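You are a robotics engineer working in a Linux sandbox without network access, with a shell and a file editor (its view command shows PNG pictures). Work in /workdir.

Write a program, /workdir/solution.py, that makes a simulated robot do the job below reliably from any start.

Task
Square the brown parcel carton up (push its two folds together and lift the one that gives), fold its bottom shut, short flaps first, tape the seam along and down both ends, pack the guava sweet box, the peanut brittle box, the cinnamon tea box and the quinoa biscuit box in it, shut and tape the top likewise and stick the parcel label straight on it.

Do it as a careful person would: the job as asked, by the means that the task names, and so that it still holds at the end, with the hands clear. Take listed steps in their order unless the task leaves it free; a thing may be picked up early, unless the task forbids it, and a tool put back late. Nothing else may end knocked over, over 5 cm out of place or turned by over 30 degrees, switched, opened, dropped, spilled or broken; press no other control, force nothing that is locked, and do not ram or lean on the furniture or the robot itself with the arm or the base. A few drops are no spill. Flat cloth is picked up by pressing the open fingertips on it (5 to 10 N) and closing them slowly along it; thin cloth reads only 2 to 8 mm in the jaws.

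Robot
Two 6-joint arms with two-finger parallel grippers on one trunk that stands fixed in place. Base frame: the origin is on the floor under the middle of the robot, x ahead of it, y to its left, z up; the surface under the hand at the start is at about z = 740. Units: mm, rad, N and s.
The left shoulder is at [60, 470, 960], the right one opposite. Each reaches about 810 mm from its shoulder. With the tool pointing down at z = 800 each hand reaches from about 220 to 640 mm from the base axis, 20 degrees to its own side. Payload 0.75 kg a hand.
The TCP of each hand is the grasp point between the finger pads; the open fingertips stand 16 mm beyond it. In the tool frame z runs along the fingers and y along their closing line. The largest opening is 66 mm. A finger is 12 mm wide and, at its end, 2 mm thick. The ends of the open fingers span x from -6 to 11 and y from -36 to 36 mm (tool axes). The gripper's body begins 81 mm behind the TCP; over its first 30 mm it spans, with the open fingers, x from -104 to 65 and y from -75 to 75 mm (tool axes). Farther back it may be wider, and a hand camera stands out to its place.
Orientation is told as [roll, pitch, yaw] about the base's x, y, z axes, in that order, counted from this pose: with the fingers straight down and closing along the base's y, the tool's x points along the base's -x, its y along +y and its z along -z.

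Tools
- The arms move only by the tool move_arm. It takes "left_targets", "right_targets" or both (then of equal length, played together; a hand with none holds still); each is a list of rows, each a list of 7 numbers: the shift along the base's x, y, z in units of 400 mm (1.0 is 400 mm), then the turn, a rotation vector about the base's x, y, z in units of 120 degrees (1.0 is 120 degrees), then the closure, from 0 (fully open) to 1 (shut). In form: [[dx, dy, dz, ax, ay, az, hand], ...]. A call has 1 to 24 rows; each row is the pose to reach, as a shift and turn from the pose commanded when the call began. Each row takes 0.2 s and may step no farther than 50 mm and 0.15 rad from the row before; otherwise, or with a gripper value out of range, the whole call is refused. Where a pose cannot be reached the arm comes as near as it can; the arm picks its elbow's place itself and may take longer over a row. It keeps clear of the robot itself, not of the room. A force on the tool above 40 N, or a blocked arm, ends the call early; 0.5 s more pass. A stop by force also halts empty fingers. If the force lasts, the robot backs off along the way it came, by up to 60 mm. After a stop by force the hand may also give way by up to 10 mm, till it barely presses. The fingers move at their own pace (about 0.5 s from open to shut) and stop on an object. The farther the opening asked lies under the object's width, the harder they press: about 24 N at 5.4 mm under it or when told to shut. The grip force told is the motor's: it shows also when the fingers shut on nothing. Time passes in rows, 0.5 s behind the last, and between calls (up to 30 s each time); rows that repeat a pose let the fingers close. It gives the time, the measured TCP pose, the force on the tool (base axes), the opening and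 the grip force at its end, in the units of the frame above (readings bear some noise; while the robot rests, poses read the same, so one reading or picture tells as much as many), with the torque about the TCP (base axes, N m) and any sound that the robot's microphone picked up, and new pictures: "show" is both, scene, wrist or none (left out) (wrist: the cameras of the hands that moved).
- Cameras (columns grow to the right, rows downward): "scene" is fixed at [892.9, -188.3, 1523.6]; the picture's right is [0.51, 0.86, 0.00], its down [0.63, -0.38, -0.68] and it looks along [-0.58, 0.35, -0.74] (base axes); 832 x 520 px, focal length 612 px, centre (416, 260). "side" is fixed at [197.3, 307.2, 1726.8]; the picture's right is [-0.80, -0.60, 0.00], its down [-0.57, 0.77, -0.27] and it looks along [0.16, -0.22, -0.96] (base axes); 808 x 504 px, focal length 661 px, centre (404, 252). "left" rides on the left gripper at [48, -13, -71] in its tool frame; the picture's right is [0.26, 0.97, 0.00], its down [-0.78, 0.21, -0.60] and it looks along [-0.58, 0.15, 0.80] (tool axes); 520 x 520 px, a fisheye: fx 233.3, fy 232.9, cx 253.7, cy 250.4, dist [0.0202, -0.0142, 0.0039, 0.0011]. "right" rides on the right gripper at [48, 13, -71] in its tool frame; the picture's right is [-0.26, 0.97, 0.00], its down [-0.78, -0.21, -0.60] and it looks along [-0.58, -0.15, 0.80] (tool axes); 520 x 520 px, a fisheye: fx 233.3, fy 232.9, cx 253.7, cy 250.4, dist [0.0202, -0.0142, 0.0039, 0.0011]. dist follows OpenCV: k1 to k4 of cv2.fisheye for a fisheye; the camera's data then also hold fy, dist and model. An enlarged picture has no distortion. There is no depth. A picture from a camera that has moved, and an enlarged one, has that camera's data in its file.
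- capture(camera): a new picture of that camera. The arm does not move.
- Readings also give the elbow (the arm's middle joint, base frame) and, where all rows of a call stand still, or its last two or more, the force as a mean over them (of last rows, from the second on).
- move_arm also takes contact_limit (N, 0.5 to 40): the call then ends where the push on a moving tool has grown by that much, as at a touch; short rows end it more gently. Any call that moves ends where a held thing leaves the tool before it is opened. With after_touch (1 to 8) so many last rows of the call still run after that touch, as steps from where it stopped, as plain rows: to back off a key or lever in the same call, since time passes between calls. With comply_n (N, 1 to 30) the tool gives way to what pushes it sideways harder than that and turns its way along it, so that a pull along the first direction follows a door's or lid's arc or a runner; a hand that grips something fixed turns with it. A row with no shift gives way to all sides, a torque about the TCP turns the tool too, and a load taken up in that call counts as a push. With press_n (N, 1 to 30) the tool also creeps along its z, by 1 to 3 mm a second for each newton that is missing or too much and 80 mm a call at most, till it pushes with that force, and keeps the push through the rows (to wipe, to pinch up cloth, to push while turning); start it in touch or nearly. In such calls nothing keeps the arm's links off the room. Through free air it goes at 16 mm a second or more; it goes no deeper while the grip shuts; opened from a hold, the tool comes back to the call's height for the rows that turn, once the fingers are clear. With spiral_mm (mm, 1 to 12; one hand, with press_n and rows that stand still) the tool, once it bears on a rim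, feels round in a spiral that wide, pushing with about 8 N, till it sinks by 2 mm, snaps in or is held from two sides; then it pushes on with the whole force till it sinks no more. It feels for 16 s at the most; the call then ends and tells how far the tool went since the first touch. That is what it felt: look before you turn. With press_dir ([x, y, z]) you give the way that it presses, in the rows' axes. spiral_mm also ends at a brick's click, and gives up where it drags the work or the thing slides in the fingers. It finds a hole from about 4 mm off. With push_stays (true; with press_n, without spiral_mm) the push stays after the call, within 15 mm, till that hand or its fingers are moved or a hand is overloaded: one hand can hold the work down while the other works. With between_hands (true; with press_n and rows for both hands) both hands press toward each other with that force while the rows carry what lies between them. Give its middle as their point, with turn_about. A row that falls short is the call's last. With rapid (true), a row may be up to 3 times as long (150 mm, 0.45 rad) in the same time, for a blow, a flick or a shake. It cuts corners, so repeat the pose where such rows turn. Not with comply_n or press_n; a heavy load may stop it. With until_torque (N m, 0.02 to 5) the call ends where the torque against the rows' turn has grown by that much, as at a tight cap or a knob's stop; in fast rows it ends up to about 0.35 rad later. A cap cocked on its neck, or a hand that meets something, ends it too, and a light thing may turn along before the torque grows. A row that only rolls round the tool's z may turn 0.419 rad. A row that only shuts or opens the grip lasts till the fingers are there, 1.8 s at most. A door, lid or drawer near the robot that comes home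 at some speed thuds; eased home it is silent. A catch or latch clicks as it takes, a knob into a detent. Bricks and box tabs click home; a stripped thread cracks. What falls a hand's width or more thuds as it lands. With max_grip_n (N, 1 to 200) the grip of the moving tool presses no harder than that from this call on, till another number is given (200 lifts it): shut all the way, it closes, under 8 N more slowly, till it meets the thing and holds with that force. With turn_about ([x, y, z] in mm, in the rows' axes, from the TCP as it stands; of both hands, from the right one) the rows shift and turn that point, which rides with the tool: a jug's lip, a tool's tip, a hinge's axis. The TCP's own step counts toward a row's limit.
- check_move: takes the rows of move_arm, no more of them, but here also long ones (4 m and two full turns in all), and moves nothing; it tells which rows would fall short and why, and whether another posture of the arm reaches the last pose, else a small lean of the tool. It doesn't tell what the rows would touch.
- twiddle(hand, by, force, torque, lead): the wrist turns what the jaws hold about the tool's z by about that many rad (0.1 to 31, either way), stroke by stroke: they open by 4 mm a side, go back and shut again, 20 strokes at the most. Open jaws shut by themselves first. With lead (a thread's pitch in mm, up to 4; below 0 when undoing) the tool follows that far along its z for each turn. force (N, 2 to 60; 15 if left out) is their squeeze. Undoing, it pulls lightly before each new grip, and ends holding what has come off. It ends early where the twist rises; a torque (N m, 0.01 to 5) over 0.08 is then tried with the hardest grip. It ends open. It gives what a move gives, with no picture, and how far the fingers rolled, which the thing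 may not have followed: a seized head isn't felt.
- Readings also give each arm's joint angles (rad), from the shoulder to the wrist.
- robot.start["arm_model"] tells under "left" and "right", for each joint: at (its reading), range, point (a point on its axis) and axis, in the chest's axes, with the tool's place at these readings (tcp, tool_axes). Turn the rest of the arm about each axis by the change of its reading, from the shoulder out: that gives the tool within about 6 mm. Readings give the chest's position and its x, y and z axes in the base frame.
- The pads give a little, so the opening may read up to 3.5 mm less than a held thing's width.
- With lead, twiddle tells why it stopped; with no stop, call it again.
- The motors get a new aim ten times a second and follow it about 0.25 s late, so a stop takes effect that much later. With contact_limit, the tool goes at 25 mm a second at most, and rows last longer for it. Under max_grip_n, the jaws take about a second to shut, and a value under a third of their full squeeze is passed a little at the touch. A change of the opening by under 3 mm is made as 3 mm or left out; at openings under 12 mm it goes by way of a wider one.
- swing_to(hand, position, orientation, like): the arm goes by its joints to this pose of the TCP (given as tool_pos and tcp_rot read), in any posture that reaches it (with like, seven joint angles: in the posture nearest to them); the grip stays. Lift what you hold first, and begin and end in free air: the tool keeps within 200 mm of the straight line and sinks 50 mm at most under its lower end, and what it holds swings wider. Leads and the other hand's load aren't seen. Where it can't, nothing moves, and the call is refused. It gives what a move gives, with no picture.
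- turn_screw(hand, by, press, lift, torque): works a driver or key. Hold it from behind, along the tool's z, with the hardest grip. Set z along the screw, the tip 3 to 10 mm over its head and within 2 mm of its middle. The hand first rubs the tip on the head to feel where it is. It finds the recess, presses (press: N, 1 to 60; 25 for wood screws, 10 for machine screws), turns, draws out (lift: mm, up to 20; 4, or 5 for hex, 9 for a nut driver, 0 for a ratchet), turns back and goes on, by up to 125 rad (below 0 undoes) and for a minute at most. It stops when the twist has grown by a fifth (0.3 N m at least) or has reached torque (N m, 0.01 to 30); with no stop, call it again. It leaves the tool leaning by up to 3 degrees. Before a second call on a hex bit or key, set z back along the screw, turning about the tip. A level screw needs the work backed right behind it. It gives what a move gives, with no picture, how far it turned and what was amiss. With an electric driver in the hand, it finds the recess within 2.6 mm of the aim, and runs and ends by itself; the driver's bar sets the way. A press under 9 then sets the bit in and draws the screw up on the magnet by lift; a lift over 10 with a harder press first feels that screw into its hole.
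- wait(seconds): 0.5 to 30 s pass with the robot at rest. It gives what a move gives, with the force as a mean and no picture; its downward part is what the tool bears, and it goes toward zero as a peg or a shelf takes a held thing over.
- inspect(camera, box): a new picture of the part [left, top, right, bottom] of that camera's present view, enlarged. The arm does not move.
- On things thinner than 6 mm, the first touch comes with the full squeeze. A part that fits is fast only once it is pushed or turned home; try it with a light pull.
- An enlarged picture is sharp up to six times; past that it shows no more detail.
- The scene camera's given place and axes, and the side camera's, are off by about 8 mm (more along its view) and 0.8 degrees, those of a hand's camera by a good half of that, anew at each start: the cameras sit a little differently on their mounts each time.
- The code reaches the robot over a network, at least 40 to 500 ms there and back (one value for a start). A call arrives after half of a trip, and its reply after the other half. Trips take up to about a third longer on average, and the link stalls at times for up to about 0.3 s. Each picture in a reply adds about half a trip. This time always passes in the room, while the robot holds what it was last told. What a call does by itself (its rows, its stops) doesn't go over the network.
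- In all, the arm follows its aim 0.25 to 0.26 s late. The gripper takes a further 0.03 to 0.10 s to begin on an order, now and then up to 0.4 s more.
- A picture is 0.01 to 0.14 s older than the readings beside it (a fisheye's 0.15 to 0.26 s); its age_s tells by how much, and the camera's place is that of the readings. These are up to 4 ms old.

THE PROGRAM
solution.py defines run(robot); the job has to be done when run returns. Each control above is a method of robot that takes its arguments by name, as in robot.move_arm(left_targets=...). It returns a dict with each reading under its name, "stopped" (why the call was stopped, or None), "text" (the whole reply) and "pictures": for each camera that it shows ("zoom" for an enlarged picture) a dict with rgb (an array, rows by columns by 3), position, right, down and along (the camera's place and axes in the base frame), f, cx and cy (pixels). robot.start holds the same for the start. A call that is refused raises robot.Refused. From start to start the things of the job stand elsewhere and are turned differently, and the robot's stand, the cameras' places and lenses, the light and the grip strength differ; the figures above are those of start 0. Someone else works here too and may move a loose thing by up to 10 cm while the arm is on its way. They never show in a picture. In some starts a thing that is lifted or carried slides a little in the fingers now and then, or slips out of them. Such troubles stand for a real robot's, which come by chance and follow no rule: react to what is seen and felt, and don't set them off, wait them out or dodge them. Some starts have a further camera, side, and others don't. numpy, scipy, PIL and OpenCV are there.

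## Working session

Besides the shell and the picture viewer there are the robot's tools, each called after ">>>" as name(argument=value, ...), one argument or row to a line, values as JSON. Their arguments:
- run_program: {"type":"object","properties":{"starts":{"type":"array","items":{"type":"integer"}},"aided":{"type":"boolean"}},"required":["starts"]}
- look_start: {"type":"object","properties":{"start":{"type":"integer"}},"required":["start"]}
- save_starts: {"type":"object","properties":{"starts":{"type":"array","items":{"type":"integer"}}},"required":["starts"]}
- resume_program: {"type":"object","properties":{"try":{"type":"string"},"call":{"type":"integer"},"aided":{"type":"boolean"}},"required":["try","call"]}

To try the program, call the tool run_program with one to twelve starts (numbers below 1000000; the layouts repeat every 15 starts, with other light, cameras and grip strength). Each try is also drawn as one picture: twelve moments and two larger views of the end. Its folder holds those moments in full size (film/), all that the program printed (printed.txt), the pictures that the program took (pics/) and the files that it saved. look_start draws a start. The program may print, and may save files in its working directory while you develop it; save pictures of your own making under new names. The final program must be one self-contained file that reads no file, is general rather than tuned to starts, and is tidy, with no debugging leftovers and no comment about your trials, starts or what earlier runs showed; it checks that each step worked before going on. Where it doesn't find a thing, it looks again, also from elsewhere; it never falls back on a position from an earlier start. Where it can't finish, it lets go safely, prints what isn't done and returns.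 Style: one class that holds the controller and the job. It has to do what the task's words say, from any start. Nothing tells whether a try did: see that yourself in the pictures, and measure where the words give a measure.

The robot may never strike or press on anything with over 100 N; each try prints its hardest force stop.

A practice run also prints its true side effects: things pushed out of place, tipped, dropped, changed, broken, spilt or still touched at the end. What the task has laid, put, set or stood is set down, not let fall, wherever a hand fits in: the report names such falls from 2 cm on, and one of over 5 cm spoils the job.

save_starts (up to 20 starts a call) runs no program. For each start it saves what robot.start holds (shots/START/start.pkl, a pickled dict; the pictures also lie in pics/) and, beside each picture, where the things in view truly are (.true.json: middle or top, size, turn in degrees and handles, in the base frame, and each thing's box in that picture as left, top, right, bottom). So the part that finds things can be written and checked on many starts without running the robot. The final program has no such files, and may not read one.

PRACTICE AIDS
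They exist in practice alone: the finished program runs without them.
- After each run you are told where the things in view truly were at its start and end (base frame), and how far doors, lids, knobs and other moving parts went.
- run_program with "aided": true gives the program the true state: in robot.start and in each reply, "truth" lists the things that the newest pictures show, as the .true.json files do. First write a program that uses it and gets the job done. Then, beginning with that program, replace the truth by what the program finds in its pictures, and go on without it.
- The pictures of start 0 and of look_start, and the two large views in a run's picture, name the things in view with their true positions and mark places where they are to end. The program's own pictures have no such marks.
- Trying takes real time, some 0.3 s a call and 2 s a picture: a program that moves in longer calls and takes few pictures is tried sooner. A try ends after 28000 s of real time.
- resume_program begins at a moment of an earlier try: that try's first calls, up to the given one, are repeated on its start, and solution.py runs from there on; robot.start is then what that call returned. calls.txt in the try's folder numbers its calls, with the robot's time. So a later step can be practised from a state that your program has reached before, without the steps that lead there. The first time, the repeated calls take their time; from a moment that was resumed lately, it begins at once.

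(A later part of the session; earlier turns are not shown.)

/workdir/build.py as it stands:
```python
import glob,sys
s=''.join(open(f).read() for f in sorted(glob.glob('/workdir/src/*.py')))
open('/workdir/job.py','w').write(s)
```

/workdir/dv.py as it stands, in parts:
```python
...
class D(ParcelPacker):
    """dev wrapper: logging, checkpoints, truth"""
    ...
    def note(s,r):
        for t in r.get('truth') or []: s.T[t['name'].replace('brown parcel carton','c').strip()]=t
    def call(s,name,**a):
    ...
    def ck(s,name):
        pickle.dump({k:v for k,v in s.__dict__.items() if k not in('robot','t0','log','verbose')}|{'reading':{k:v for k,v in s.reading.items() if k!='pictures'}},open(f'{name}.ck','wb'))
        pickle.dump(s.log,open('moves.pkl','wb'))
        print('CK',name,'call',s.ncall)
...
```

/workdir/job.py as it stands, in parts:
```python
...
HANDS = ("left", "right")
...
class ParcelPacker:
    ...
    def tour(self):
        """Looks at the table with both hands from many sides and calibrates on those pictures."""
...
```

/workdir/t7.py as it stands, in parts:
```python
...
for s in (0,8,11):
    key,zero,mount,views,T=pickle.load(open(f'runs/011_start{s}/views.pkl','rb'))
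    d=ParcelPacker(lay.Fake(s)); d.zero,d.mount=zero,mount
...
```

View /workdir/start0/pics/000_scene.png

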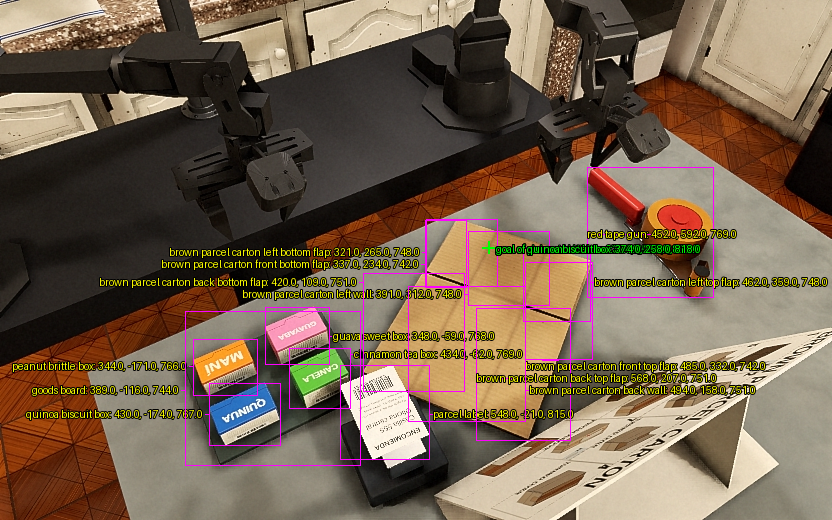

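View /workdir/v/m.png

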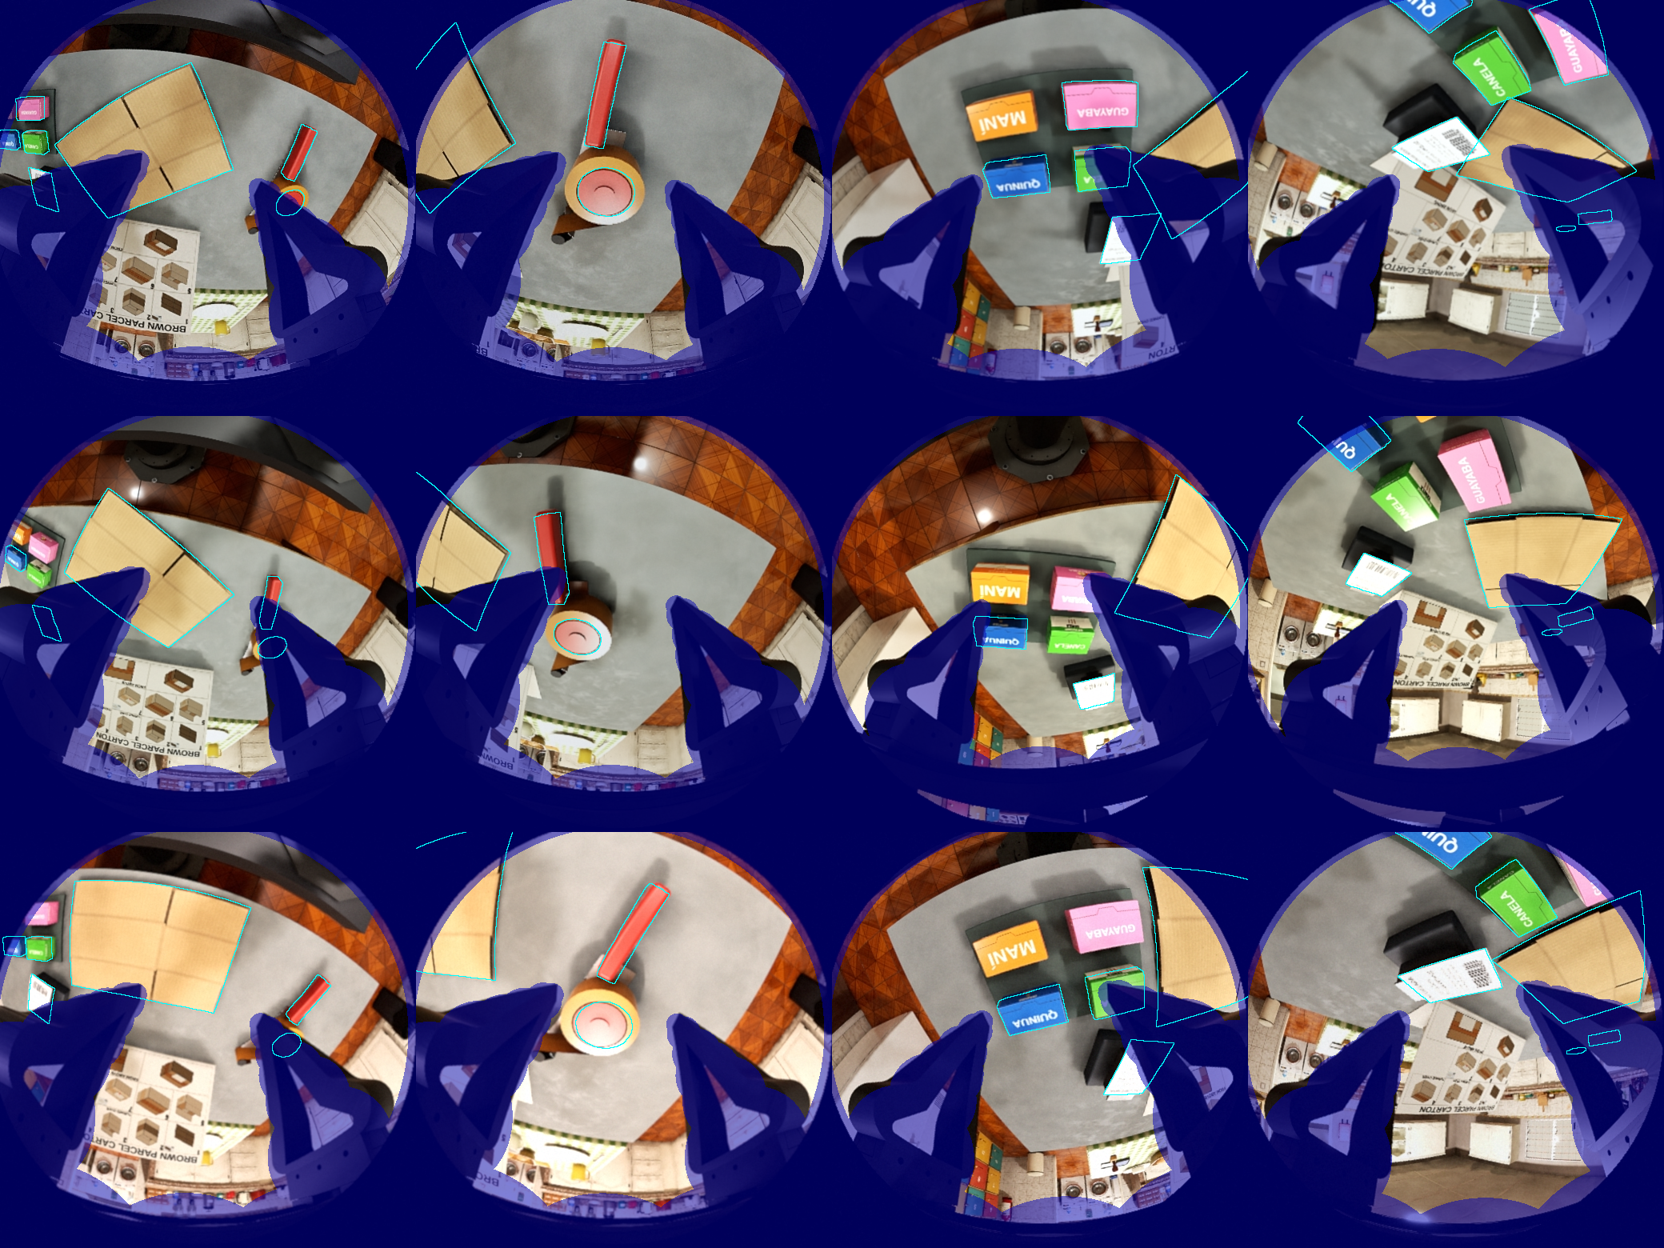

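```bash
cd /workdir && cp dv.py dv_old.py && python3 build.py && cat > solution.py <<'E'
import sys; sys.path.insert(0,'/workdir')
from dv_old import *
D.note=lambda s,r:[s.T.__setitem__(t['name'].replace('brown parcel carton','c').strip(),t) for t in r.get('truth') or []]
def run(robot):
    d=D(robot); views,m=d.tour(); print(m,[np.degrees(d.zero[h]) for h in HANDS])
    pickle.dump((d.key,d.zero,d.mount,views,d.T),open('views.pkl','wb')); d.ck('tour')
E
df -h . | tail -1
```

```text
/dev/vda        252G  2.7G   79G   4% /
```

>>> run_program(
  starts=[1,2,3,4,5,6,7,9,10,12,13,14],
  aided=true,
)

```text
start 1: the program ran to its end; ended at 36 s after 30 calls; force stops 0; side effects: none; picture: runs/054_start1/film.png
truly, at the start (base frame, mm): guava sweet box middle [366.0, 4.0, 768.0], turned -104.0 degrees; brown parcel carton inside top [406.0, 357.0, 818.0], turned -91.0 degrees; peanut brittle box middle [340.0, -105.0, 766.0], turned -104.0 degrees; cinnamon tea box middle [450.0, -17.0, 769.0], turned -104.0 degrees; quinoa biscuit box middle [424.0, -126.0, 767.0], turned -104.0 degrees; parcel label middle [562.0, 5.0, 815.0], turned -102.0 degrees; brown parcel carton left bottom flap middle [366.0, 393.0, 748.0], turned to 0.0 degrees (shut 90.0, open 0.0); brown parcel carton front bottom flap middle [362.0, 358.0, 742.0], turned to 0.0 degrees (shut 90.0, open 0.0); brown parcel carton left wall middle [451.0, 392.0, 748.0], turned to 2.0 degrees (shut 90.0, open 0.0); brown parcel carton left top flap middle [536.0, 391.0, 748.0], turned to 0.0 degrees (shut 90.0, open 0.0); brown parcel carton back bottom flap middle [360.0, 208.0, 751.0], turned to 0.0 degrees (shut 90.0, open 0.0); brown parcel carton front top flap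 middle [539.0, 355.0, 742.0], turned to 0.0 degrees (shut 90.0, open 0.0); brown parcel carton back wall middle [449.0, 207.0, 751.0], turned to 178.0 degrees (shut 90.0, open 0.0); brown parcel carton right bottom flap middle [363.0, 173.0, 744.0], turned to -0.0 degrees (shut 90.0, open 0.0); brown parcel carton right wall middle [448.0, 171.0, 744.0], turned to 2.0 degrees (shut 90.0, open 0.0); brown parcel carton back top flap middle [537.0, 206.0, 751.0], turned to 0.0 degrees (shut 90.0, open 0.0)
truly, at the end (base frame, mm): guava sweet box middle [366.0, 4.0, 768.0], turned -104.0 degrees; brown parcel carton inside top [406.0, 357.0, 818.0], turned -91.0 degrees; peanut brittle box middle [340.0, -105.0, 766.0], turned -104.0 degrees; cinnamon tea box middle [450.0, -17.0, 769.0], turned -104.0 degrees; quinoa biscuit box middle [424.0, -126.0, 767.0], turned -104.0 degrees; parcel label middle [562.0, 5.0, 815.0], turned -102.0 degrees; brown parcel carton back bottom flap middle [360.0, 208.0, 751.0], turned to 0.0 degrees (shut 90.0, open 0.0); brown parcel carton right bottom flap middle [363.0, 173.0, 744.0], turned to -0.0 degrees (shut 90.0, open 0.0); brown parcel carton back wall middle [449.0, 207.0, 751.0], turned to 178.0 degrees (shut 90.0, open 0.0); brown parcel carton front bottom flap middle [362.0, 358.0, 742.0], turned to 0.0 degrees (shut 90.0, open 0.0); brown parcel carton right wall middle [448.0, 171.0, 744.0], turned to 2.0 degrees (shut 90.0, open 0.0); brown parcel carton left bottom flap middle [366.0, 393.0, 748.0], turned to 0.0 degrees (shut 90.0, open 0.0); goods board middle [395.0, -61.0, 744.0], turned -104.0 degrees; brown parcel carton left wall middle [451.0, 392.0, 748.0], turned to 2.0 degrees (shut 90.0, open 0.0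); brown parcel carton back top flap middle [537.0, 206.0, 751.0], turned to 0.0 degrees (shut 90.0, open 0.0); brown parcel carton right top flap middle [533.0, 170.0, 744.0], turned to -0.0 degrees (shut 90.0, open 0.0)
truly, parts that move: brown parcel carton left bottom flap turns from 90 (shut) to 0 (open) degrees: 0 at the start, 0 to 0 on the way, 0 at the end; brown parcel carton front bottom flap turns from 90 (shut) to 0 (open) degrees: 0 at the start, 0 to 0 on the way, 0 at the end; brown parcel carton left wall turns from 90 (shut) to 0 (open) degrees: 2 at the start, 2 to 2 on the way, 2 at the end; brown parcel carton left top flap turns from 90 (shut) to 0 (open) degrees: 0 at the start, 0 to 0 on the way, 0 at the end; brown parcel carton back bottom flap turns from 90 (shut) to 0 (open) degrees: 0 at the start, 0 to 0 on the way, 0 at the end; brown parcel carton front top flap turns from 90 (shut) to 0 (open) degrees: 0 at the start, 0 to 0 on the way, 0 at the end; brown parcel carton back wall turns from 90 (shut) to 0 (open) degrees: 178 at the start, 178 to 178 on the way, 178 at the end; brown parcel carton right bottom flap turns from 90 (shut) to 0 (open) degrees: -0 at the start, -0 to -0 on the way, -0 at the end
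2625 [array([-0.2,  0.4,  0.1,  2.1, -0.2,  0.5]), array([ 0.7,  0.3,  0.1, -2.6,  1.4,  1.9])]
CK tour call 30

start 2: the program ran to its end; ended at 36 s after 30 calls; force stops 0; side effects: none; picture: runs/054_start2/film.png
truly, at the start (base frame, mm): brown parcel carton middle [387.0, 307.0, 742.0], turned -94.0 degrees; guava sweet box middle [353.0, -47.0, 768.0], turned -91.0 degrees; brown parcel carton inside top [342.0, 310.0, 818.0], turned -94.0 degrees; peanut brittle box middle [352.0, -159.0, 766.0], turned -91.0 degrees; cinnamon tea box middle [439.0, -47.0, 769.0], turned -91.0 degrees; quinoa biscuit box middle [438.0, -159.0, 767.0], turned -91.0 degrees; parcel label middle [536.0, -27.0, 815.0], turned -91.0 degrees; brown parcel carton left bottom flap middle [304.0, 348.0, 748.0], turned to 0.0 degrees (shut 90.0, open 0.0); brown parcel carton left wall middle [389.0, 342.0, 748.0], turned to 2.0 degrees (shut 90.0, open 0.0); brown parcel carton front bottom flap middle [298.0, 313.0, 742.0], turned to 0.0 degrees (shut 90.0, open 0.0); brown parcel carton left top flap middle [474.0, 337.0, 748.0], turned to 0.0 degrees (shut 90.0, open 0.0); goods board middle [395.0, -103.0, 744.0], turned -91.0 degrees; brown parcel carton front top flap middle [475.0, 302.0, 742.0], turned to 0.0 degrees (shut 90.0, open 0.0); brown parcel carton right bottom flap middle [291.0, 128.0, 744.0], turned to -0.0 degrees (shut 90.0, open 0.0); brown parcel carton back bottom flap middle [289.0, 163.0, 751.0], turned to 0.0 degrees (shut 90.0, open 0.0); brown parcel carton back wall middle [378.0, 158.0, 751.0], turned to 178.0 degrees (shut 90.0, open 0.0)
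truly, at the end (base frame, mm): brown parcel carton middle [387.0, 307.0, 742.0], turned -94.0 degrees; guava sweet box middle [353.0, -47.0, 768.0], turned -91.0 degrees; brown parcel carton inside top [342.0, 310.0, 818.0], turned -94.0 degrees; peanut brittle box middle [352.0, -159.0, 766.0], turned -91.0 degrees; cinnamon tea box middle [439.0, -47.0, 769.0], turned -91.0 degrees; quinoa biscuit box middle [438.0, -159.0, 767.0], turned -91.0 degrees; parcel label middle [536.0, -27.0, 815.0], turned -91.0 degrees; brown parcel carton back wall middle [378.0, 158.0, 751.0], turned to 178.0 degrees (shut 90.0, open 0.0); brown parcel carton back bottom flap middle [289.0, 163.0, 751.0], turned to 0.0 degrees (shut 90.0, open 0.0); brown parcel carton front bottom flap middle [298.0, 313.0, 742.0], turned to 0.0 degrees (shut 90.0, open 0.0); brown parcel carton left bottom flap middle [304.0, 348.0, 748.0], turned to 0.0 degrees (shut 90.0, open 0.0); brown parcel carton left wall middle [389.0, 342.0, 748.0], turned to 2.0 degrees (shut 90.0, open 0.0); goods board middle [395.0, -103.0, 744.0], turned -91.0 degrees; brown parcel carton right bottom flap middle [291.0, 128.0, 744.0], turned to -0.0 degrees (shut 90.0, open 0.0); brown parcel carton right wall middle [375.0, 122.0, 744.0], turned to 2.0 degrees (shut 90.0, open 0.0); brown parcel carton back top flap middle [466.0, 152.0, 751.0], turned to 0.0 degrees (shut 90.0, open 0.0)
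truly, parts that move: brown parcel carton left bottom flap turns from 90 (shut) to 0 (open) degrees: 0 at the start, 0 to 0 on the way, 0 at the end; brown parcel carton left wall turns from 90 (shut) to 0 (open) degrees: 2 at the start, 2 to 2 on the way, 2 at the end; brown parcel carton front bottom flap turns from 90 (shut) to 0 (open) degrees: 0 at the start, 0 to 0 on the way, 0 at the end; brown parcel carton left top flap turns from 90 (shut) to 0 (open) degrees: 0 at the start, 0 to 0 on the way, 0 at the end; brown parcel carton front top flap turns from 90 (shut) to 0 (open) degrees: 0 at the start, 0 to 0 on the way, 0 at the end; brown parcel carton right bottom flap turns from 90 (shut) to 0 (open) degrees: -0 at the start, -0 to -0 on the way, -0 at the end; brown parcel carton back bottom flap turns from 90 (shut) to 0 (open) degrees: 0 at the start, 0 to 0 on the way, 0 at the end; brown parcel carton back wall turns from 90 (shut) to 0 (open) degrees: 178 at the start, 178 to 178 on the way, 178 at the end
2442 [array([-0.6,  0.4,  0. ,  2.9, -0.9,  1.5]), array([ 0.4,  0. ,  0.7, -2.1, -0.6,  0.3])]
CK tour call 30

start 3: the program ran to its end; ended at 38 s after 30 calls; force stops 0; side effects: none; picture: runs/054_start3/film.png
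truly, at the start (base frame, mm): brown parcel carton middle [495.0, 248.0, 742.0], turned -102.0 degrees; guava sweet box middle [401.0, -147.0, 768.0], turned -88.0 degrees; brown parcel carton inside top [451.0, 257.0, 818.0], turned -102.0 degrees; peanut brittle box middle [405.0, -259.0, 766.0], turned -88.0 degrees; cinnamon tea box middle [487.0, -143.0, 769.0], turned -88.0 degrees; quinoa biscuit box middle [491.0, -255.0, 767.0], turned -88.0 degrees; parcel label middle [618.0, -75.0, 815.0], turned -117.0 degrees; brown parcel carton back bottom flap middle [376.0, 120.0, 751.0], turned to 0.0 degrees (shut 90.0, open 0.0); brown parcel carton front bottom flap middle [408.0, 267.0, 742.0], turned to 0.0 degrees (shut 90.0, open 0.0); brown parcel carton left bottom flap middle [419.0, 300.0, 748.0], turned to 0.0 degrees (shut 90.0, open 0.0); brown parcel carton right bottom flap middle [373.0, 85.0, 744.0], turned to -0.0 degrees (shut 90.0, open 0.0); brown parcel carton back wall middle [463.0, 101.0, 751.0], turned to 178.0 degrees (shut 90.0, open 0.0); brown parcel carton left wall middle [502.0, 282.0, 748.0], turned to 2.0 degrees (shut 90.0, open 0.0); goods board middle [446.0, -201.0, 744.0], turned -88.0 degrees; brown parcel carton back top flap middle [550.0, 83.0, 751.0], turned to 0.0 degrees (shut 90.0, open 0.0); brown parcel carton front top flap middle [582.0, 229.0, 742.0], turned to 0.0 degrees (shut 90.0, open 0.0)
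truly, at the end (base frame, mm): brown parcel carton middle [495.0, 248.0, 742.0], turned -102.0 degrees; guava sweet box middle [401.0, -147.0, 768.0], turned -88.0 degrees; brown parcel carton inside top [451.0, 257.0, 818.0], turned -102.0 degrees; peanut brittle box middle [405.0, -259.0, 766.0], turned -88.0 degrees; cinnamon tea box middle [487.0, -143.0, 769.0], turned -88.0 degrees; quinoa biscuit box middle [491.0, -255.0, 767.0], turned -88.0 degrees; parcel label middle [618.0, -75.0, 815.0], turned -117.0 degrees; brown parcel carton front bottom flap middle [408.0, 267.0, 742.0], turned to 0.0 degrees (shut 90.0, open 0.0); brown parcel carton left bottom flap middle [419.0, 300.0, 748.0], turned to 0.0 degrees (shut 90.0, open 0.0); brown parcel carton back bottom flap middle [376.0, 120.0, 751.0], turned to 0.0 degrees (shut 90.0, open 0.0); goods board middle [446.0, -201.0, 744.0], turned -88.0 degrees; brown parcel carton left wall middle [502.0, 282.0, 748.0], turned to 2.0 degrees (shut 90.0, open 0.0); brown parcel carton right bottom flap middle [373.0, 85.0, 744.0], turned to -0.0 degrees (shut 90.0, open 0.0); brown parcel carton back wall middle [463.0, 101.0, 751.0], turned to 178.0 degrees (shut 90.0, open 0.0); brown parcel carton right wall middle [456.0, 67.0, 744.0], turned to 2.0 degrees (shut 90.0, open 0.0); brown parcel carton left top flap middle [585.0, 264.0, 748.0], turned to 0.0 degrees (shut 90.0, open 0.0)
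truly, parts that move: brown parcel carton back bottom flap turns from 90 (shut) to 0 (open) degrees: 0 at the start, 0 to 0 on the way, 0 at the end; brown parcel carton front bottom flap turns from 90 (shut) to 0 (open) degrees: 0 at the start, 0 to 0 on the way, 0 at the end; brown parcel carton left bottom flap turns from 90 (shut) to 0 (open) degrees: 0 at the start, 0 to 0 on the way, 0 at the end; brown parcel carton right bottom flap turns from 90 (shut) to 0 (open) degrees: -0 at the start, -0 to -0 on the way, -0 at the end; brown parcel carton back wall turns from 90 (shut) to 0 (open) degrees: 178 at the start, 178 to 178 on the way, 178 at the end; brown parcel carton left wall turns from 90 (shut) to 0 (open) degrees: 2 at the start, 2 to 2 on the way, 2 at the end; brown parcel carton back top flap turns from 90 (shut) to 0 (open) degrees: 0 at the start, 0 to 0 on the way, 0 at the end; brown parcel carton front top flap turns from 90 (shut) to 0 (open) degrees: 0 at the start, 0 to 0 on the way, 0 at the end
2458 [array([ 0.9, -0. , -0.1, -2.5, -2.7, -1.8]), array([-0.4, -0.2, -0.1, -0. , -0.7,  0.6])]
CK tour call 30

start 4: the program ran to its end; ended at 39 s after 30 calls; force stops 0; side effects: none; picture: runs/054_start4/film.png
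truly, at the start (base frame, mm): guava sweet box middle [361.0, -20.0, 768.0], turned -84.0 degrees; brown parcel carton inside top [444.0, 338.0, 818.0], turned -109.0 degrees; peanut brittle box middle [372.0, -132.0, 766.0], turned -84.0 degrees; cinnamon tea box middle [446.0, -12.0, 769.0], turned -84.0 degrees; quinoa biscuit box middle [457.0, -123.0, 767.0], turned -84.0 degrees; parcel label middle [576.0, 3.0, 815.0], turned -82.0 degrees; brown parcel carton left bottom flap middle [417.0, 384.0, 748.0], turned to 0.0 degrees (shut 90.0, open 0.0); brown parcel carton front bottom flap middle [402.0, 352.0, 742.0], turned to 0.0 degrees (shut 90.0, open 0.0); brown parcel carton left wall middle [497.0, 356.0, 748.0], turned to 2.0 degrees (shut 90.0, open 0.0); brown parcel carton left top flap middle [578.0, 328.0, 748.0], turned to 0.0 degrees (shut 90.0, open 0.0); brown parcel carton front top flap middle [570.0, 294.0, 742.0], turned to 0.0 degrees (shut 90.0, open 0.0); red tape gun middle [501.0, 618.0, 769.0], turned 3.0 degrees; brown parcel carton back bottom flap middle [353.0, 210.0, 751.0], turned to 0.0 degrees (shut 90.0, open 0.0); brown parcel carton back wall middle [437.0, 181.0, 751.0], turned to 178.0 degrees (shut 90.0, open 0.0); goods board middle [409.0, -72.0, 744.0], turned -84.0 degrees; brown parcel carton right bottom flap middle [345.0, 176.0, 744.0], turned to -0.0 degrees (shut 90.0, open 0.0)
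truly, at the end (base frame, mm): guava sweet box middle [361.0, -20.0, 768.0], turned -84.0 degrees; brown parcel carton inside top [444.0, 338.0, 818.0], turned -109.0 degrees; peanut brittle box middle [372.0, -132.0, 766.0], turned -84.0 degrees; cinnamon tea box middle [446.0, -12.0, 769.0], turned -84.0 degrees; quinoa biscuit box middle [457.0, -123.0, 767.0], turned -84.0 degrees; parcel label middle [576.0, 3.0, 815.0], turned -82.0 degrees; brown parcel carton back bottom flap middle [353.0, 210.0, 751.0], turned to 0.0 degrees (shut 90.0, open 0.0); brown parcel carton right bottom flap middle [345.0, 176.0, 744.0], turned to -0.0 degrees (shut 90.0, open 0.0); brown parcel carton back wall middle [437.0, 181.0, 751.0], turned to 178.0 degrees (shut 90.0, open 0.0); brown parcel carton front bottom flap middle [402.0, 352.0, 742.0], turned to 0.0 degrees (shut 90.0, open 0.0); brown parcel carton left bottom flap middle [417.0, 384.0, 748.0], turned to 0.0 degrees (shut 90.0, open 0.0); goods board middle [409.0, -72.0, 744.0], turned -84.0 degrees; brown parcel carton left wall middle [497.0, 356.0, 748.0], turned to 2.0 degrees (shut 90.0, open 0.0); brown parcel carton back top flap middle [521.0, 152.0, 751.0], turned to 0.0 degrees (shut 90.0, open 0.0); brown parcel carton front top flap middle [570.0, 294.0, 742.0], turned to 0.0 degrees (shut 90.0, open 0.0); brown parcel carton left top flap middle [578.0, 328.0, 748.0], turned to 0.0 degrees (shut 90.0, open 0.0)
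truly, parts that move: brown parcel carton left bottom flap turns from 90 (shut) to 0 (open) degrees: 0 at the start, 0 to 0 on the way, 0 at the end; brown parcel carton front bottom flap turns from 90 (shut) to 0 (open) degrees: 0 at the start, 0 to 0 on the way, 0 at the end; brown parcel carton left wall turns from 90 (shut) to 0 (open) degrees: 2 at the start, 2 to 2 on the way, 2 at the end; brown parcel carton left top flap turns from 90 (shut) to 0 (open) degrees: 0 at the start, 0 to 0 on the way, 0 at the end; brown parcel carton front top flap turns from 90 (shut) to 0 (open) degrees: 0 at the start, 0 to 0 on the way, 0 at the end; brown parcel carton back bottom flap turns from 90 (shut) to 0 (open) degrees: 0 at the start, 0 to 0 on the way, 0 at the end; brown parcel carton back wall turns from 90 (shut) to 0 (open) degrees: 178 at the start, 178 to 178 on the way, 178 at the end; brown parcel carton right bottom flap turns from 90 (shut) to 0 (open) degrees: -0 at the start, -0 to -0 on the way, -0 at the end
2391 [array([ 0.5, -0.1,  0.2, -0.4, -0.1, -1.4]), array([-0.8, -0. ,  0.1,  1.6,  2.3, -2.5])]
CK tour call 30

start 5: the program ran to its end; ended at 36 s after 30 calls; force stops 0; side effects: none; picture: runs/054_start5/film.png
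truly, at the start (base frame, mm): guava sweet box middle [405.0, -127.0, 768.0], turned 81.0 degrees; brown parcel carton inside top [388.0, 371.0, 818.0], turned -73.0 degrees; peanut brittle box middle [423.0, -16.0, 766.0], turned 81.0 degrees; cinnamon tea box middle [320.0, -113.0, 769.0], turned 81.0 degrees; quinoa biscuit box middle [338.0, -3.0, 767.0], turned 81.0 degrees; parcel label middle [544.0, 32.0, 815.0], turned -77.0 degrees; goods board middle [371.0, -65.0, 744.0], turned 81.0 degrees; brown parcel carton right bottom flap middle [404.0, 183.0, 744.0], turned to -0.0 degrees (shut 90.0, open 0.0); brown parcel carton back bottom flap middle [390.0, 215.0, 751.0], turned to 0.0 degrees (shut 90.0, open 0.0); brown parcel carton left bottom flap middle [339.0, 393.0, 748.0], turned to 0.0 degrees (shut 90.0, open 0.0); brown parcel carton front bottom flap middle [345.0, 358.0, 742.0], turned to 0.0 degrees (shut 90.0, open 0.0); label feeder middle [569.0, 38.0, 777.0], turned -77.0 degrees; brown parcel carton left wall middle [420.0, 418.0, 748.0], turned to 2.0 degrees (shut 90.0, open 0.0); brown parcel carton right wall middle [485.0, 208.0, 744.0], turned to 2.0 degrees (shut 90.0, open 0.0); brown parcel carton back wall middle [475.0, 241.0, 751.0], turned to 178.0 degrees (shut 90.0, open 0.0); brown parcel carton left top flap middle [501.0, 443.0, 748.0], turned to 0.0 degrees (shut 90.0, open 0.0)
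truly, at the end (base frame, mm): guava sweet box middle [405.0, -127.0, 768.0], turned 81.0 degrees; brown parcel carton inside top [388.0, 371.0, 818.0], turned -73.0 degrees; peanut brittle box middle [423.0, -16.0, 766.0], turned 81.0 degrees; cinnamon tea box middle [320.0, -113.0, 769.0], turned 81.0 degrees; quinoa biscuit box middle [338.0, -3.0, 767.0], turned 81.0 degrees; parcel label middle [544.0, 32.0, 815.0], turned -77.0 degrees; brown parcel carton back bottom flap middle [390.0, 215.0, 751.0], turned to 0.0 degrees (shut 90.0, open 0.0); brown parcel carton right bottom flap middle [404.0, 183.0, 744.0], turned to -0.0 degrees (shut 90.0, open 0.0); brown parcel carton front bottom flap middle [345.0, 358.0, 742.0], turned to 0.0 degrees (shut 90.0, open 0.0); brown parcel carton back wall middle [475.0, 241.0, 751.0], turned to 178.0 degrees (shut 90.0, open 0.0); brown parcel carton left bottom flap middle [339.0, 393.0, 748.0], turned to 0.0 degrees (shut 90.0, open 0.0); goods board middle [371.0, -65.0, 744.0], turned 81.0 degrees; brown parcel carton right wall middle [485.0, 208.0, 744.0], turned to 2.0 degrees (shut 90.0, open 0.0); brown parcel carton left wall middle [420.0, 418.0, 748.0], turned to 2.0 degrees (shut 90.0, open 0.0); brown parcel carton back top flap middle [559.0, 268.0, 751.0], turned to 0.0 degrees (shut 90.0, open 0.0); brown parcel carton front top flap middle [515.0, 411.0, 742.0], turned to 0.0 degrees (shut 90.0, open 0.0)
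truly, parts that move: brown parcel carton right bottom flap turns from 90 (shut) to 0 (open) degrees: -0 at the start, -0 to -0 on the way, -0 at the end; brown parcel carton back bottom flap turns from 90 (shut) to 0 (open) degrees: 0 at the start, 0 to 0 on the way, 0 at the end; brown parcel carton left bottom flap turns from 90 (shut) to 0 (open) degrees: 0 at the start, 0 to 0 on the way, 0 at the end; brown parcel carton front bottom flap turns from 90 (shut) to 0 (open) degrees: 0 at the start, 0 to 0 on the way, 0 at the end; brown parcel carton left wall turns from 90 (shut) to 0 (open) degrees: 2 at the start, 2 to 2 on the way, 2 at the end; brown parcel carton right wall turns from 90 (shut) to 0 (open) degrees: 2 at the start, 2 to 2 on the way, 2 at the end; brown parcel carton back wall turns from 90 (shut) to 0 (open) degrees: 178 at the start, 178 to 178 on the way, 178 at the end; brown parcel carton left top flap turns from 90 (shut) to 0 (open) degrees: 0 at the start, 0 to 0 on the way, 0 at the end
2638 [array([-0.8, -0.7,  0.4,  2.5,  1.8, -0.7]), array([-0.9, -0.2, -0.1,  3.3,  1.8, -2.2])]
CK tour call 30

start 6: the program ran to its end; ended at 41 s after 30 calls; force stops 0; side effects: none; picture: runs/054_start6/film.png
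truly, at the start (base frame, mm): brown parcel carton middle [367.0, 319.0, 742.0], turned -59.0 degrees; guava sweet box middle [309.0, -248.0, 768.0], turned 11.0 degrees; brown parcel carton inside top [329.0, 295.0, 818.0], turned -59.0 degrees; peanut brittle box middle [419.0, -227.0, 766.0], turned 11.0 degrees; cinnamon tea box middle [293.0, -163.0, 769.0], turned 11.0 degrees; quinoa biscuit box middle [403.0, -142.0, 767.0], turned 11.0 degrees; parcel label middle [529.0, -78.0, 815.0], turned -90.0 degrees; brown parcel carton left wall middle [349.0, 349.0, 748.0], turned to 2.0 degrees (shut 90.0, open 0.0); brown parcel carton left top flap middle [421.0, 393.0, 748.0], turned to 0.0 degrees (shut 90.0, open 0.0); brown parcel carton front top flap middle [443.0, 365.0, 742.0], turned to 0.0 degrees (shut 90.0, open 0.0); brown parcel carton left bottom flap middle [276.0, 305.0, 748.0], turned to 0.0 degrees (shut 90.0, open 0.0); brown parcel carton front bottom flap middle [291.0, 272.0, 742.0], turned to 0.0 degrees (shut 90.0, open 0.0); brown parcel carton back wall middle [445.0, 191.0, 751.0], turned to 178.0 degrees (shut 90.0, open 0.0); brown parcel carton back top flap middle [521.0, 237.0, 751.0], turned to 0.0 degrees (shut 90.0, open 0.0); brown parcel carton back bottom flap middle [369.0, 144.0, 751.0], turned to 0.0 degrees (shut 90.0, open 0.0); red tape gun middle [465.0, 584.0, 769.0], turned 3.0 degrees
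truly, at the end (base frame, mm): brown parcel carton middle [367.0, 319.0, 742.0], turned -59.0 degrees; guava sweet box middle [309.0, -248.0, 768.0], turned 11.0 degrees; brown parcel carton inside top [329.0, 295.0, 818.0], turned -59.0 degrees; peanut brittle box middle [419.0, -227.0, 766.0], turned 11.0 degrees; cinnamon tea box middle [293.0, -163.0, 769.0], turned 11.0 degrees; quinoa biscuit box middle [403.0, -142.0, 767.0], turned 11.0 degrees; parcel label middle [529.0, -78.0, 815.0], turned -90.0 degrees; goods board middle [356.0, -195.0, 744.0], turned 11.0 degrees; brown parcel carton front bottom flap middle [291.0, 272.0, 742.0], turned to 0.0 degrees (shut 90.0, open 0.0); brown parcel carton left bottom flap middle [276.0, 305.0, 748.0], turned to 0.0 degrees (shut 90.0, open 0.0); brown parcel carton left wall middle [349.0, 349.0, 748.0], turned to 2.0 degrees (shut 90.0, open 0.0); brown parcel carton back bottom flap middle [369.0, 144.0, 751.0], turned to 0.0 degrees (shut 90.0, open 0.0); brown parcel carton back wall middle [445.0, 191.0, 751.0], turned to 178.0 degrees (shut 90.0, open 0.0); brown parcel carton front top flap middle [443.0, 365.0, 742.0], turned to 0.0 degrees (shut 90.0, open 0.0); brown parcel carton left top flap middle [421.0, 393.0, 748.0], turned to 0.0 degrees (shut 90.0, open 0.0); brown parcel carton back top flap middle [521.0, 237.0, 751.0], turned to 0.0 degrees (shut 90.0, open 0.0)
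truly, parts that move: brown parcel carton left wall turns from 90 (shut) to 0 (open) degrees: 2 at the start, 2 to 2 on the way, 2 at the end; brown parcel carton left top flap turns from 90 (shut) to 0 (open) degrees: 0 at the start, 0 to 0 on the way, 0 at the end; brown parcel carton front top flap turns from 90 (shut) to 0 (open) degrees: 0 at the start, 0 to 0 on the way, 0 at the end; brown parcel carton left bottom flap turns from 90 (shut) to 0 (open) degrees: 0 at the start, 0 to 0 on the way, 0 at the end; brown parcel carton front bottom flap turns from 90 (shut) to 0 (open) degrees: 0 at the start, 0 to 0 on the way, 0 at the end; brown parcel carton back wall turns from 90 (shut) to 0 (open) degrees: 178 at the start, 178 to 178 on the way, 178 at the end; brown parcel carton back top flap turns from 90 (shut) to 0 (open) degrees: 0 at the start, 0 to 0 on the way, 0 at the end; brown parcel carton back bottom flap turns from 90 (shut) to 0 (open) degrees: 0 at the start, 0 to 0 on the way, 0 at the end
2558 [array([ 1.1,  0.5, -0.6, -4.1, -0.7, -6.1]), array([ 0.5,  0.2, -0. , -1.9, -0.8, -2.8])]
CK tour call 30

start 7: the program ran to its end; ended at 45 s after 30 calls; force stops 0; side effects: none; picture: runs/054_start7/film.png
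truly, at the start (base frame, mm): brown parcel carton middle [375.0, 266.0, 742.0], turned -52.0 degrees; guava sweet box middle [370.0, -262.0, 768.0], turned 72.0 degrees; brown parcel carton inside top [340.0, 238.0, 818.0], turned -52.0 degrees; peanut brittle box middle [404.0, -155.0, 766.0], turned 72.0 degrees; cinnamon tea box middle [288.0, -236.0, 769.0], turned 72.0 degrees; quinoa biscuit box middle [322.0, -129.0, 767.0], turned 72.0 degrees; parcel label middle [526.0, -71.0, 815.0], turned -81.0 degrees; brown parcel carton left bottom flap middle [287.0, 241.0, 748.0], turned to 0.0 degrees (shut 90.0, open 0.0); brown parcel carton front bottom flap middle [306.0, 211.0, 742.0], turned to 0.0 degrees (shut 90.0, open 0.0); brown parcel carton left wall middle [354.0, 294.0, 748.0], turned to 2.0 degrees (shut 90.0, open 0.0); brown parcel carton back bottom flap middle [399.0, 93.0, 751.0], turned to 0.0 degrees (shut 90.0, open 0.0); brown parcel carton back wall middle [468.0, 148.0, 751.0], turned to 178.0 degrees (shut 90.0, open 0.0); brown parcel carton left top flap middle [420.0, 346.0, 748.0], turned to 0.0 degrees (shut 90.0, open 0.0); brown parcel carton front top flap middle [445.0, 321.0, 742.0], turned to 0.0 degrees (shut 90.0, open 0.0); brown parcel carton back top flap middle [538.0, 203.0, 751.0], turned to 0.0 degrees (shut 90.0, open 0.0); goods board middle [346.0, -196.0, 744.0], turned 72.0 degrees
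truly, at the end (base frame, mm): brown parcel carton middle [375.0, 266.0, 742.0], turned -52.0 degrees; guava sweet box middle [370.0, -262.0, 768.0], turned 72.0 degrees; brown parcel carton inside top [340.0, 238.0, 818.0], turned -52.0 degrees; peanut brittle box middle [404.0, -155.0, 766.0], turned 72.0 degrees; cinnamon tea box middle [288.0, -236.0, 769.0], turned 72.0 degrees; quinoa biscuit box middle [322.0, -129.0, 767.0], turned 72.0 degrees; parcel label middle [526.0, -71.0, 815.0], turned -81.0 degrees; brown parcel carton left bottom flap middle [287.0, 241.0, 748.0], turned to 0.0 degrees (shut 90.0, open 0.0); brown parcel carton left wall middle [354.0, 294.0, 748.0], turned to 2.0 degrees (shut 90.0, open 0.0); goods board middle [346.0, -196.0, 744.0], turned 72.0 degrees; brown parcel carton front bottom flap middle [306.0, 211.0, 742.0], turned to 0.0 degrees (shut 90.0, open 0.0); brown parcel carton left top flap middle [420.0, 346.0, 748.0], turned to 0.0 degrees (shut 90.0, open 0.0); brown parcel carton front top flap middle [445.0, 321.0, 742.0], turned to 0.0 degrees (shut 90.0, open 0.0); brown parcel carton back wall middle [468.0, 148.0, 751.0], turned to 178.0 degrees (shut 90.0, open 0.0); brown parcel carton back bottom flap middle [399.0, 93.0, 751.0], turned to 0.0 degrees (shut 90.0, open 0.0); brown parcel carton right bottom flap middle [423.0, 68.0, 744.0], turned to -0.0 degrees (shut 90.0, open 0.0)
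truly, parts that move: brown parcel carton left bottom flap turns from 90 (shut) to 0 (open) degrees: 0 at the start, 0 to 0 on the way, 0 at the end; brown parcel carton front bottom flap turns from 90 (shut) to 0 (open) degrees: 0 at the start, 0 to 0 on the way, 0 at the end; brown parcel carton left wall turns from 90 (shut) to 0 (open) degrees: 2 at the start, 2 to 2 on the way, 2 at the end; brown parcel carton back bottom flap turns from 90 (shut) to 0 (open) degrees: 0 at the start, 0 to 0 on the way, 0 at the end; brown parcel carton back wall turns from 90 (shut) to 0 (open) degrees: 178 at the start, 178 to 178 on the way, 178 at the end; brown parcel carton left top flap turns from 90 (shut) to 0 (open) degrees: 0 at the start, 0 to 0 on the way, 0 at the end; brown parcel carton front top flap turns from 90 (shut) to 0 (open) degrees: 0 at the start, 0 to 0 on the way, 0 at the end; brown parcel carton back top flap turns from 90 (shut) to 0 (open) degrees: 0 at the start, 0 to 0 on the way, 0 at the end
2155 [array([-0.2,  0.1,  0.1,  0.6, -3.2, -0.2]), array([-0.2,  0.5, -0.7,  0.4, -0.5, -3.1])]
CK tour call 30

start 9: the program ran to its end; ended at 50 s after 30 calls; force stops 0; side effects: none; picture: runs/054_start9/film.png
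truly, at the start (base frame, mm): brown parcel carton middle [466.0, 259.0, 742.0], turned -86.0 degrees; guava sweet box middle [451.0, -200.0, 768.0], turned 86.0 degrees; brown parcel carton inside top [421.0, 256.0, 818.0], turned -86.0 degrees; peanut brittle box middle [459.0, -88.0, 766.0], turned 86.0 degrees; cinnamon tea box middle [365.0, -193.0, 769.0], turned 86.0 degrees; quinoa biscuit box middle [373.0, -81.0, 767.0], turned 86.0 degrees; parcel label middle [584.0, -68.0, 815.0], turned -90.0 degrees; goods board middle [412.0, -140.0, 744.0], turned 86.0 degrees; brown parcel carton left bottom flap middle [379.0, 288.0, 748.0], turned to 0.0 degrees (shut 90.0, open 0.0); brown parcel carton front bottom flap middle [377.0, 253.0, 742.0], turned to 0.0 degrees (shut 90.0, open 0.0); brown parcel carton back bottom flap middle [387.0, 104.0, 751.0], turned to 0.0 degrees (shut 90.0, open 0.0); brown parcel carton left wall middle [463.0, 294.0, 748.0], turned to 2.0 degrees (shut 90.0, open 0.0); brown parcel carton back wall middle [476.0, 110.0, 751.0], turned to 178.0 degrees (shut 90.0, open 0.0); brown parcel carton left top flap middle [548.0, 300.0, 748.0], turned to 0.0 degrees (shut 90.0, open 0.0); brown parcel carton front top flap middle [554.0, 265.0, 742.0], turned to 0.0 degrees (shut 90.0, open 0.0); label feeder middle [610.0, -68.0, 777.0], turned -90.0 degrees
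truly, at the end (base frame, mm): brown parcel carton middle [466.0, 259.0, 742.0], turned -86.0 degrees; guava sweet box middle [451.0, -200.0, 768.0], turned 86.0 degrees; brown parcel carton inside top [421.0, 256.0, 818.0], turned -86.0 degrees; peanut brittle box middle [459.0, -88.0, 766.0], turned 86.0 degrees; cinnamon tea box middle [365.0, -193.0, 769.0], turned 86.0 degrees; quinoa biscuit box middle [373.0, -81.0, 767.0], turned 86.0 degrees; parcel label middle [584.0, -68.0, 815.0], turned -90.0 degrees; brown parcel carton left bottom flap middle [379.0, 288.0, 748.0], turned to 0.0 degrees (shut 90.0, open 0.0); brown parcel carton front bottom flap middle [377.0, 253.0, 742.0], turned to 0.0 degrees (shut 90.0, open 0.0); goods board middle [412.0, -140.0, 744.0], turned 86.0 degrees; brown parcel carton left wall middle [463.0, 294.0, 748.0], turned to 2.0 degrees (shut 90.0, open 0.0); brown parcel carton back bottom flap middle [387.0, 104.0, 751.0], turned to 0.0 degrees (shut 90.0, open 0.0); brown parcel carton back wall middle [476.0, 110.0, 751.0], turned to 178.0 degrees (shut 90.0, open 0.0); brown parcel carton right bottom flap middle [394.0, 69.0, 744.0], turned to -0.0 degrees (shut 90.0, open 0.0); brown parcel carton left top flap middle [548.0, 300.0, 748.0], turned to 0.0 degrees (shut 90.0, open 0.0); brown parcel carton front top flap middle [554.0, 265.0, 742.0], turned to 0.0 degrees (shut 90.0, open 0.0)
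truly, parts that move: brown parcel carton left bottom flap turns from 90 (shut) to 0 (open) degrees: 0 at the start, 0 to 0 on the way, 0 at the end; brown parcel carton front bottom flap turns from 90 (shut) to 0 (open) degrees: 0 at the start, 0 to 0 on the way, 0 at the end; brown parcel carton back bottom flap turns from 90 (shut) to 0 (open) degrees: 0 at the start, 0 to 0 on the way, 0 at the end; brown parcel carton left wall turns from 90 (shut) to 0 (open) degrees: 2 at the start, 2 to 2 on the way, 2 at the end; brown parcel carton back wall turns from 90 (shut) to 0 (open) degrees: 178 at the start, 178 to 178 on the way, 178 at the end; brown parcel carton left top flap turns from 90 (shut) to 0 (open) degrees: 0 at the start, 0 to 0 on the way, 0 at the end; brown parcel carton front top flap turns from 90 (shut) to 0 (open) degrees: 0 at the start, 0 to 0 on the way, 0 at the end; brown parcel carton right bottom flap turns from 90 (shut) to 0 (open) degrees: -0 at the start, -0 to -0 on the way, -0 at the end
2151 [array([-0. ,  0. ,  0.4, -1.7, -0.3, -0.9]), array([ 0.5,  0.1,  0.2,  0.3, -2.8,  2.4])]
CK tour call 30

start 10: the program ran to its end; ended at 38 s after 30 calls; force stops 0; side effects: none; picture: runs/054_start10/film.png
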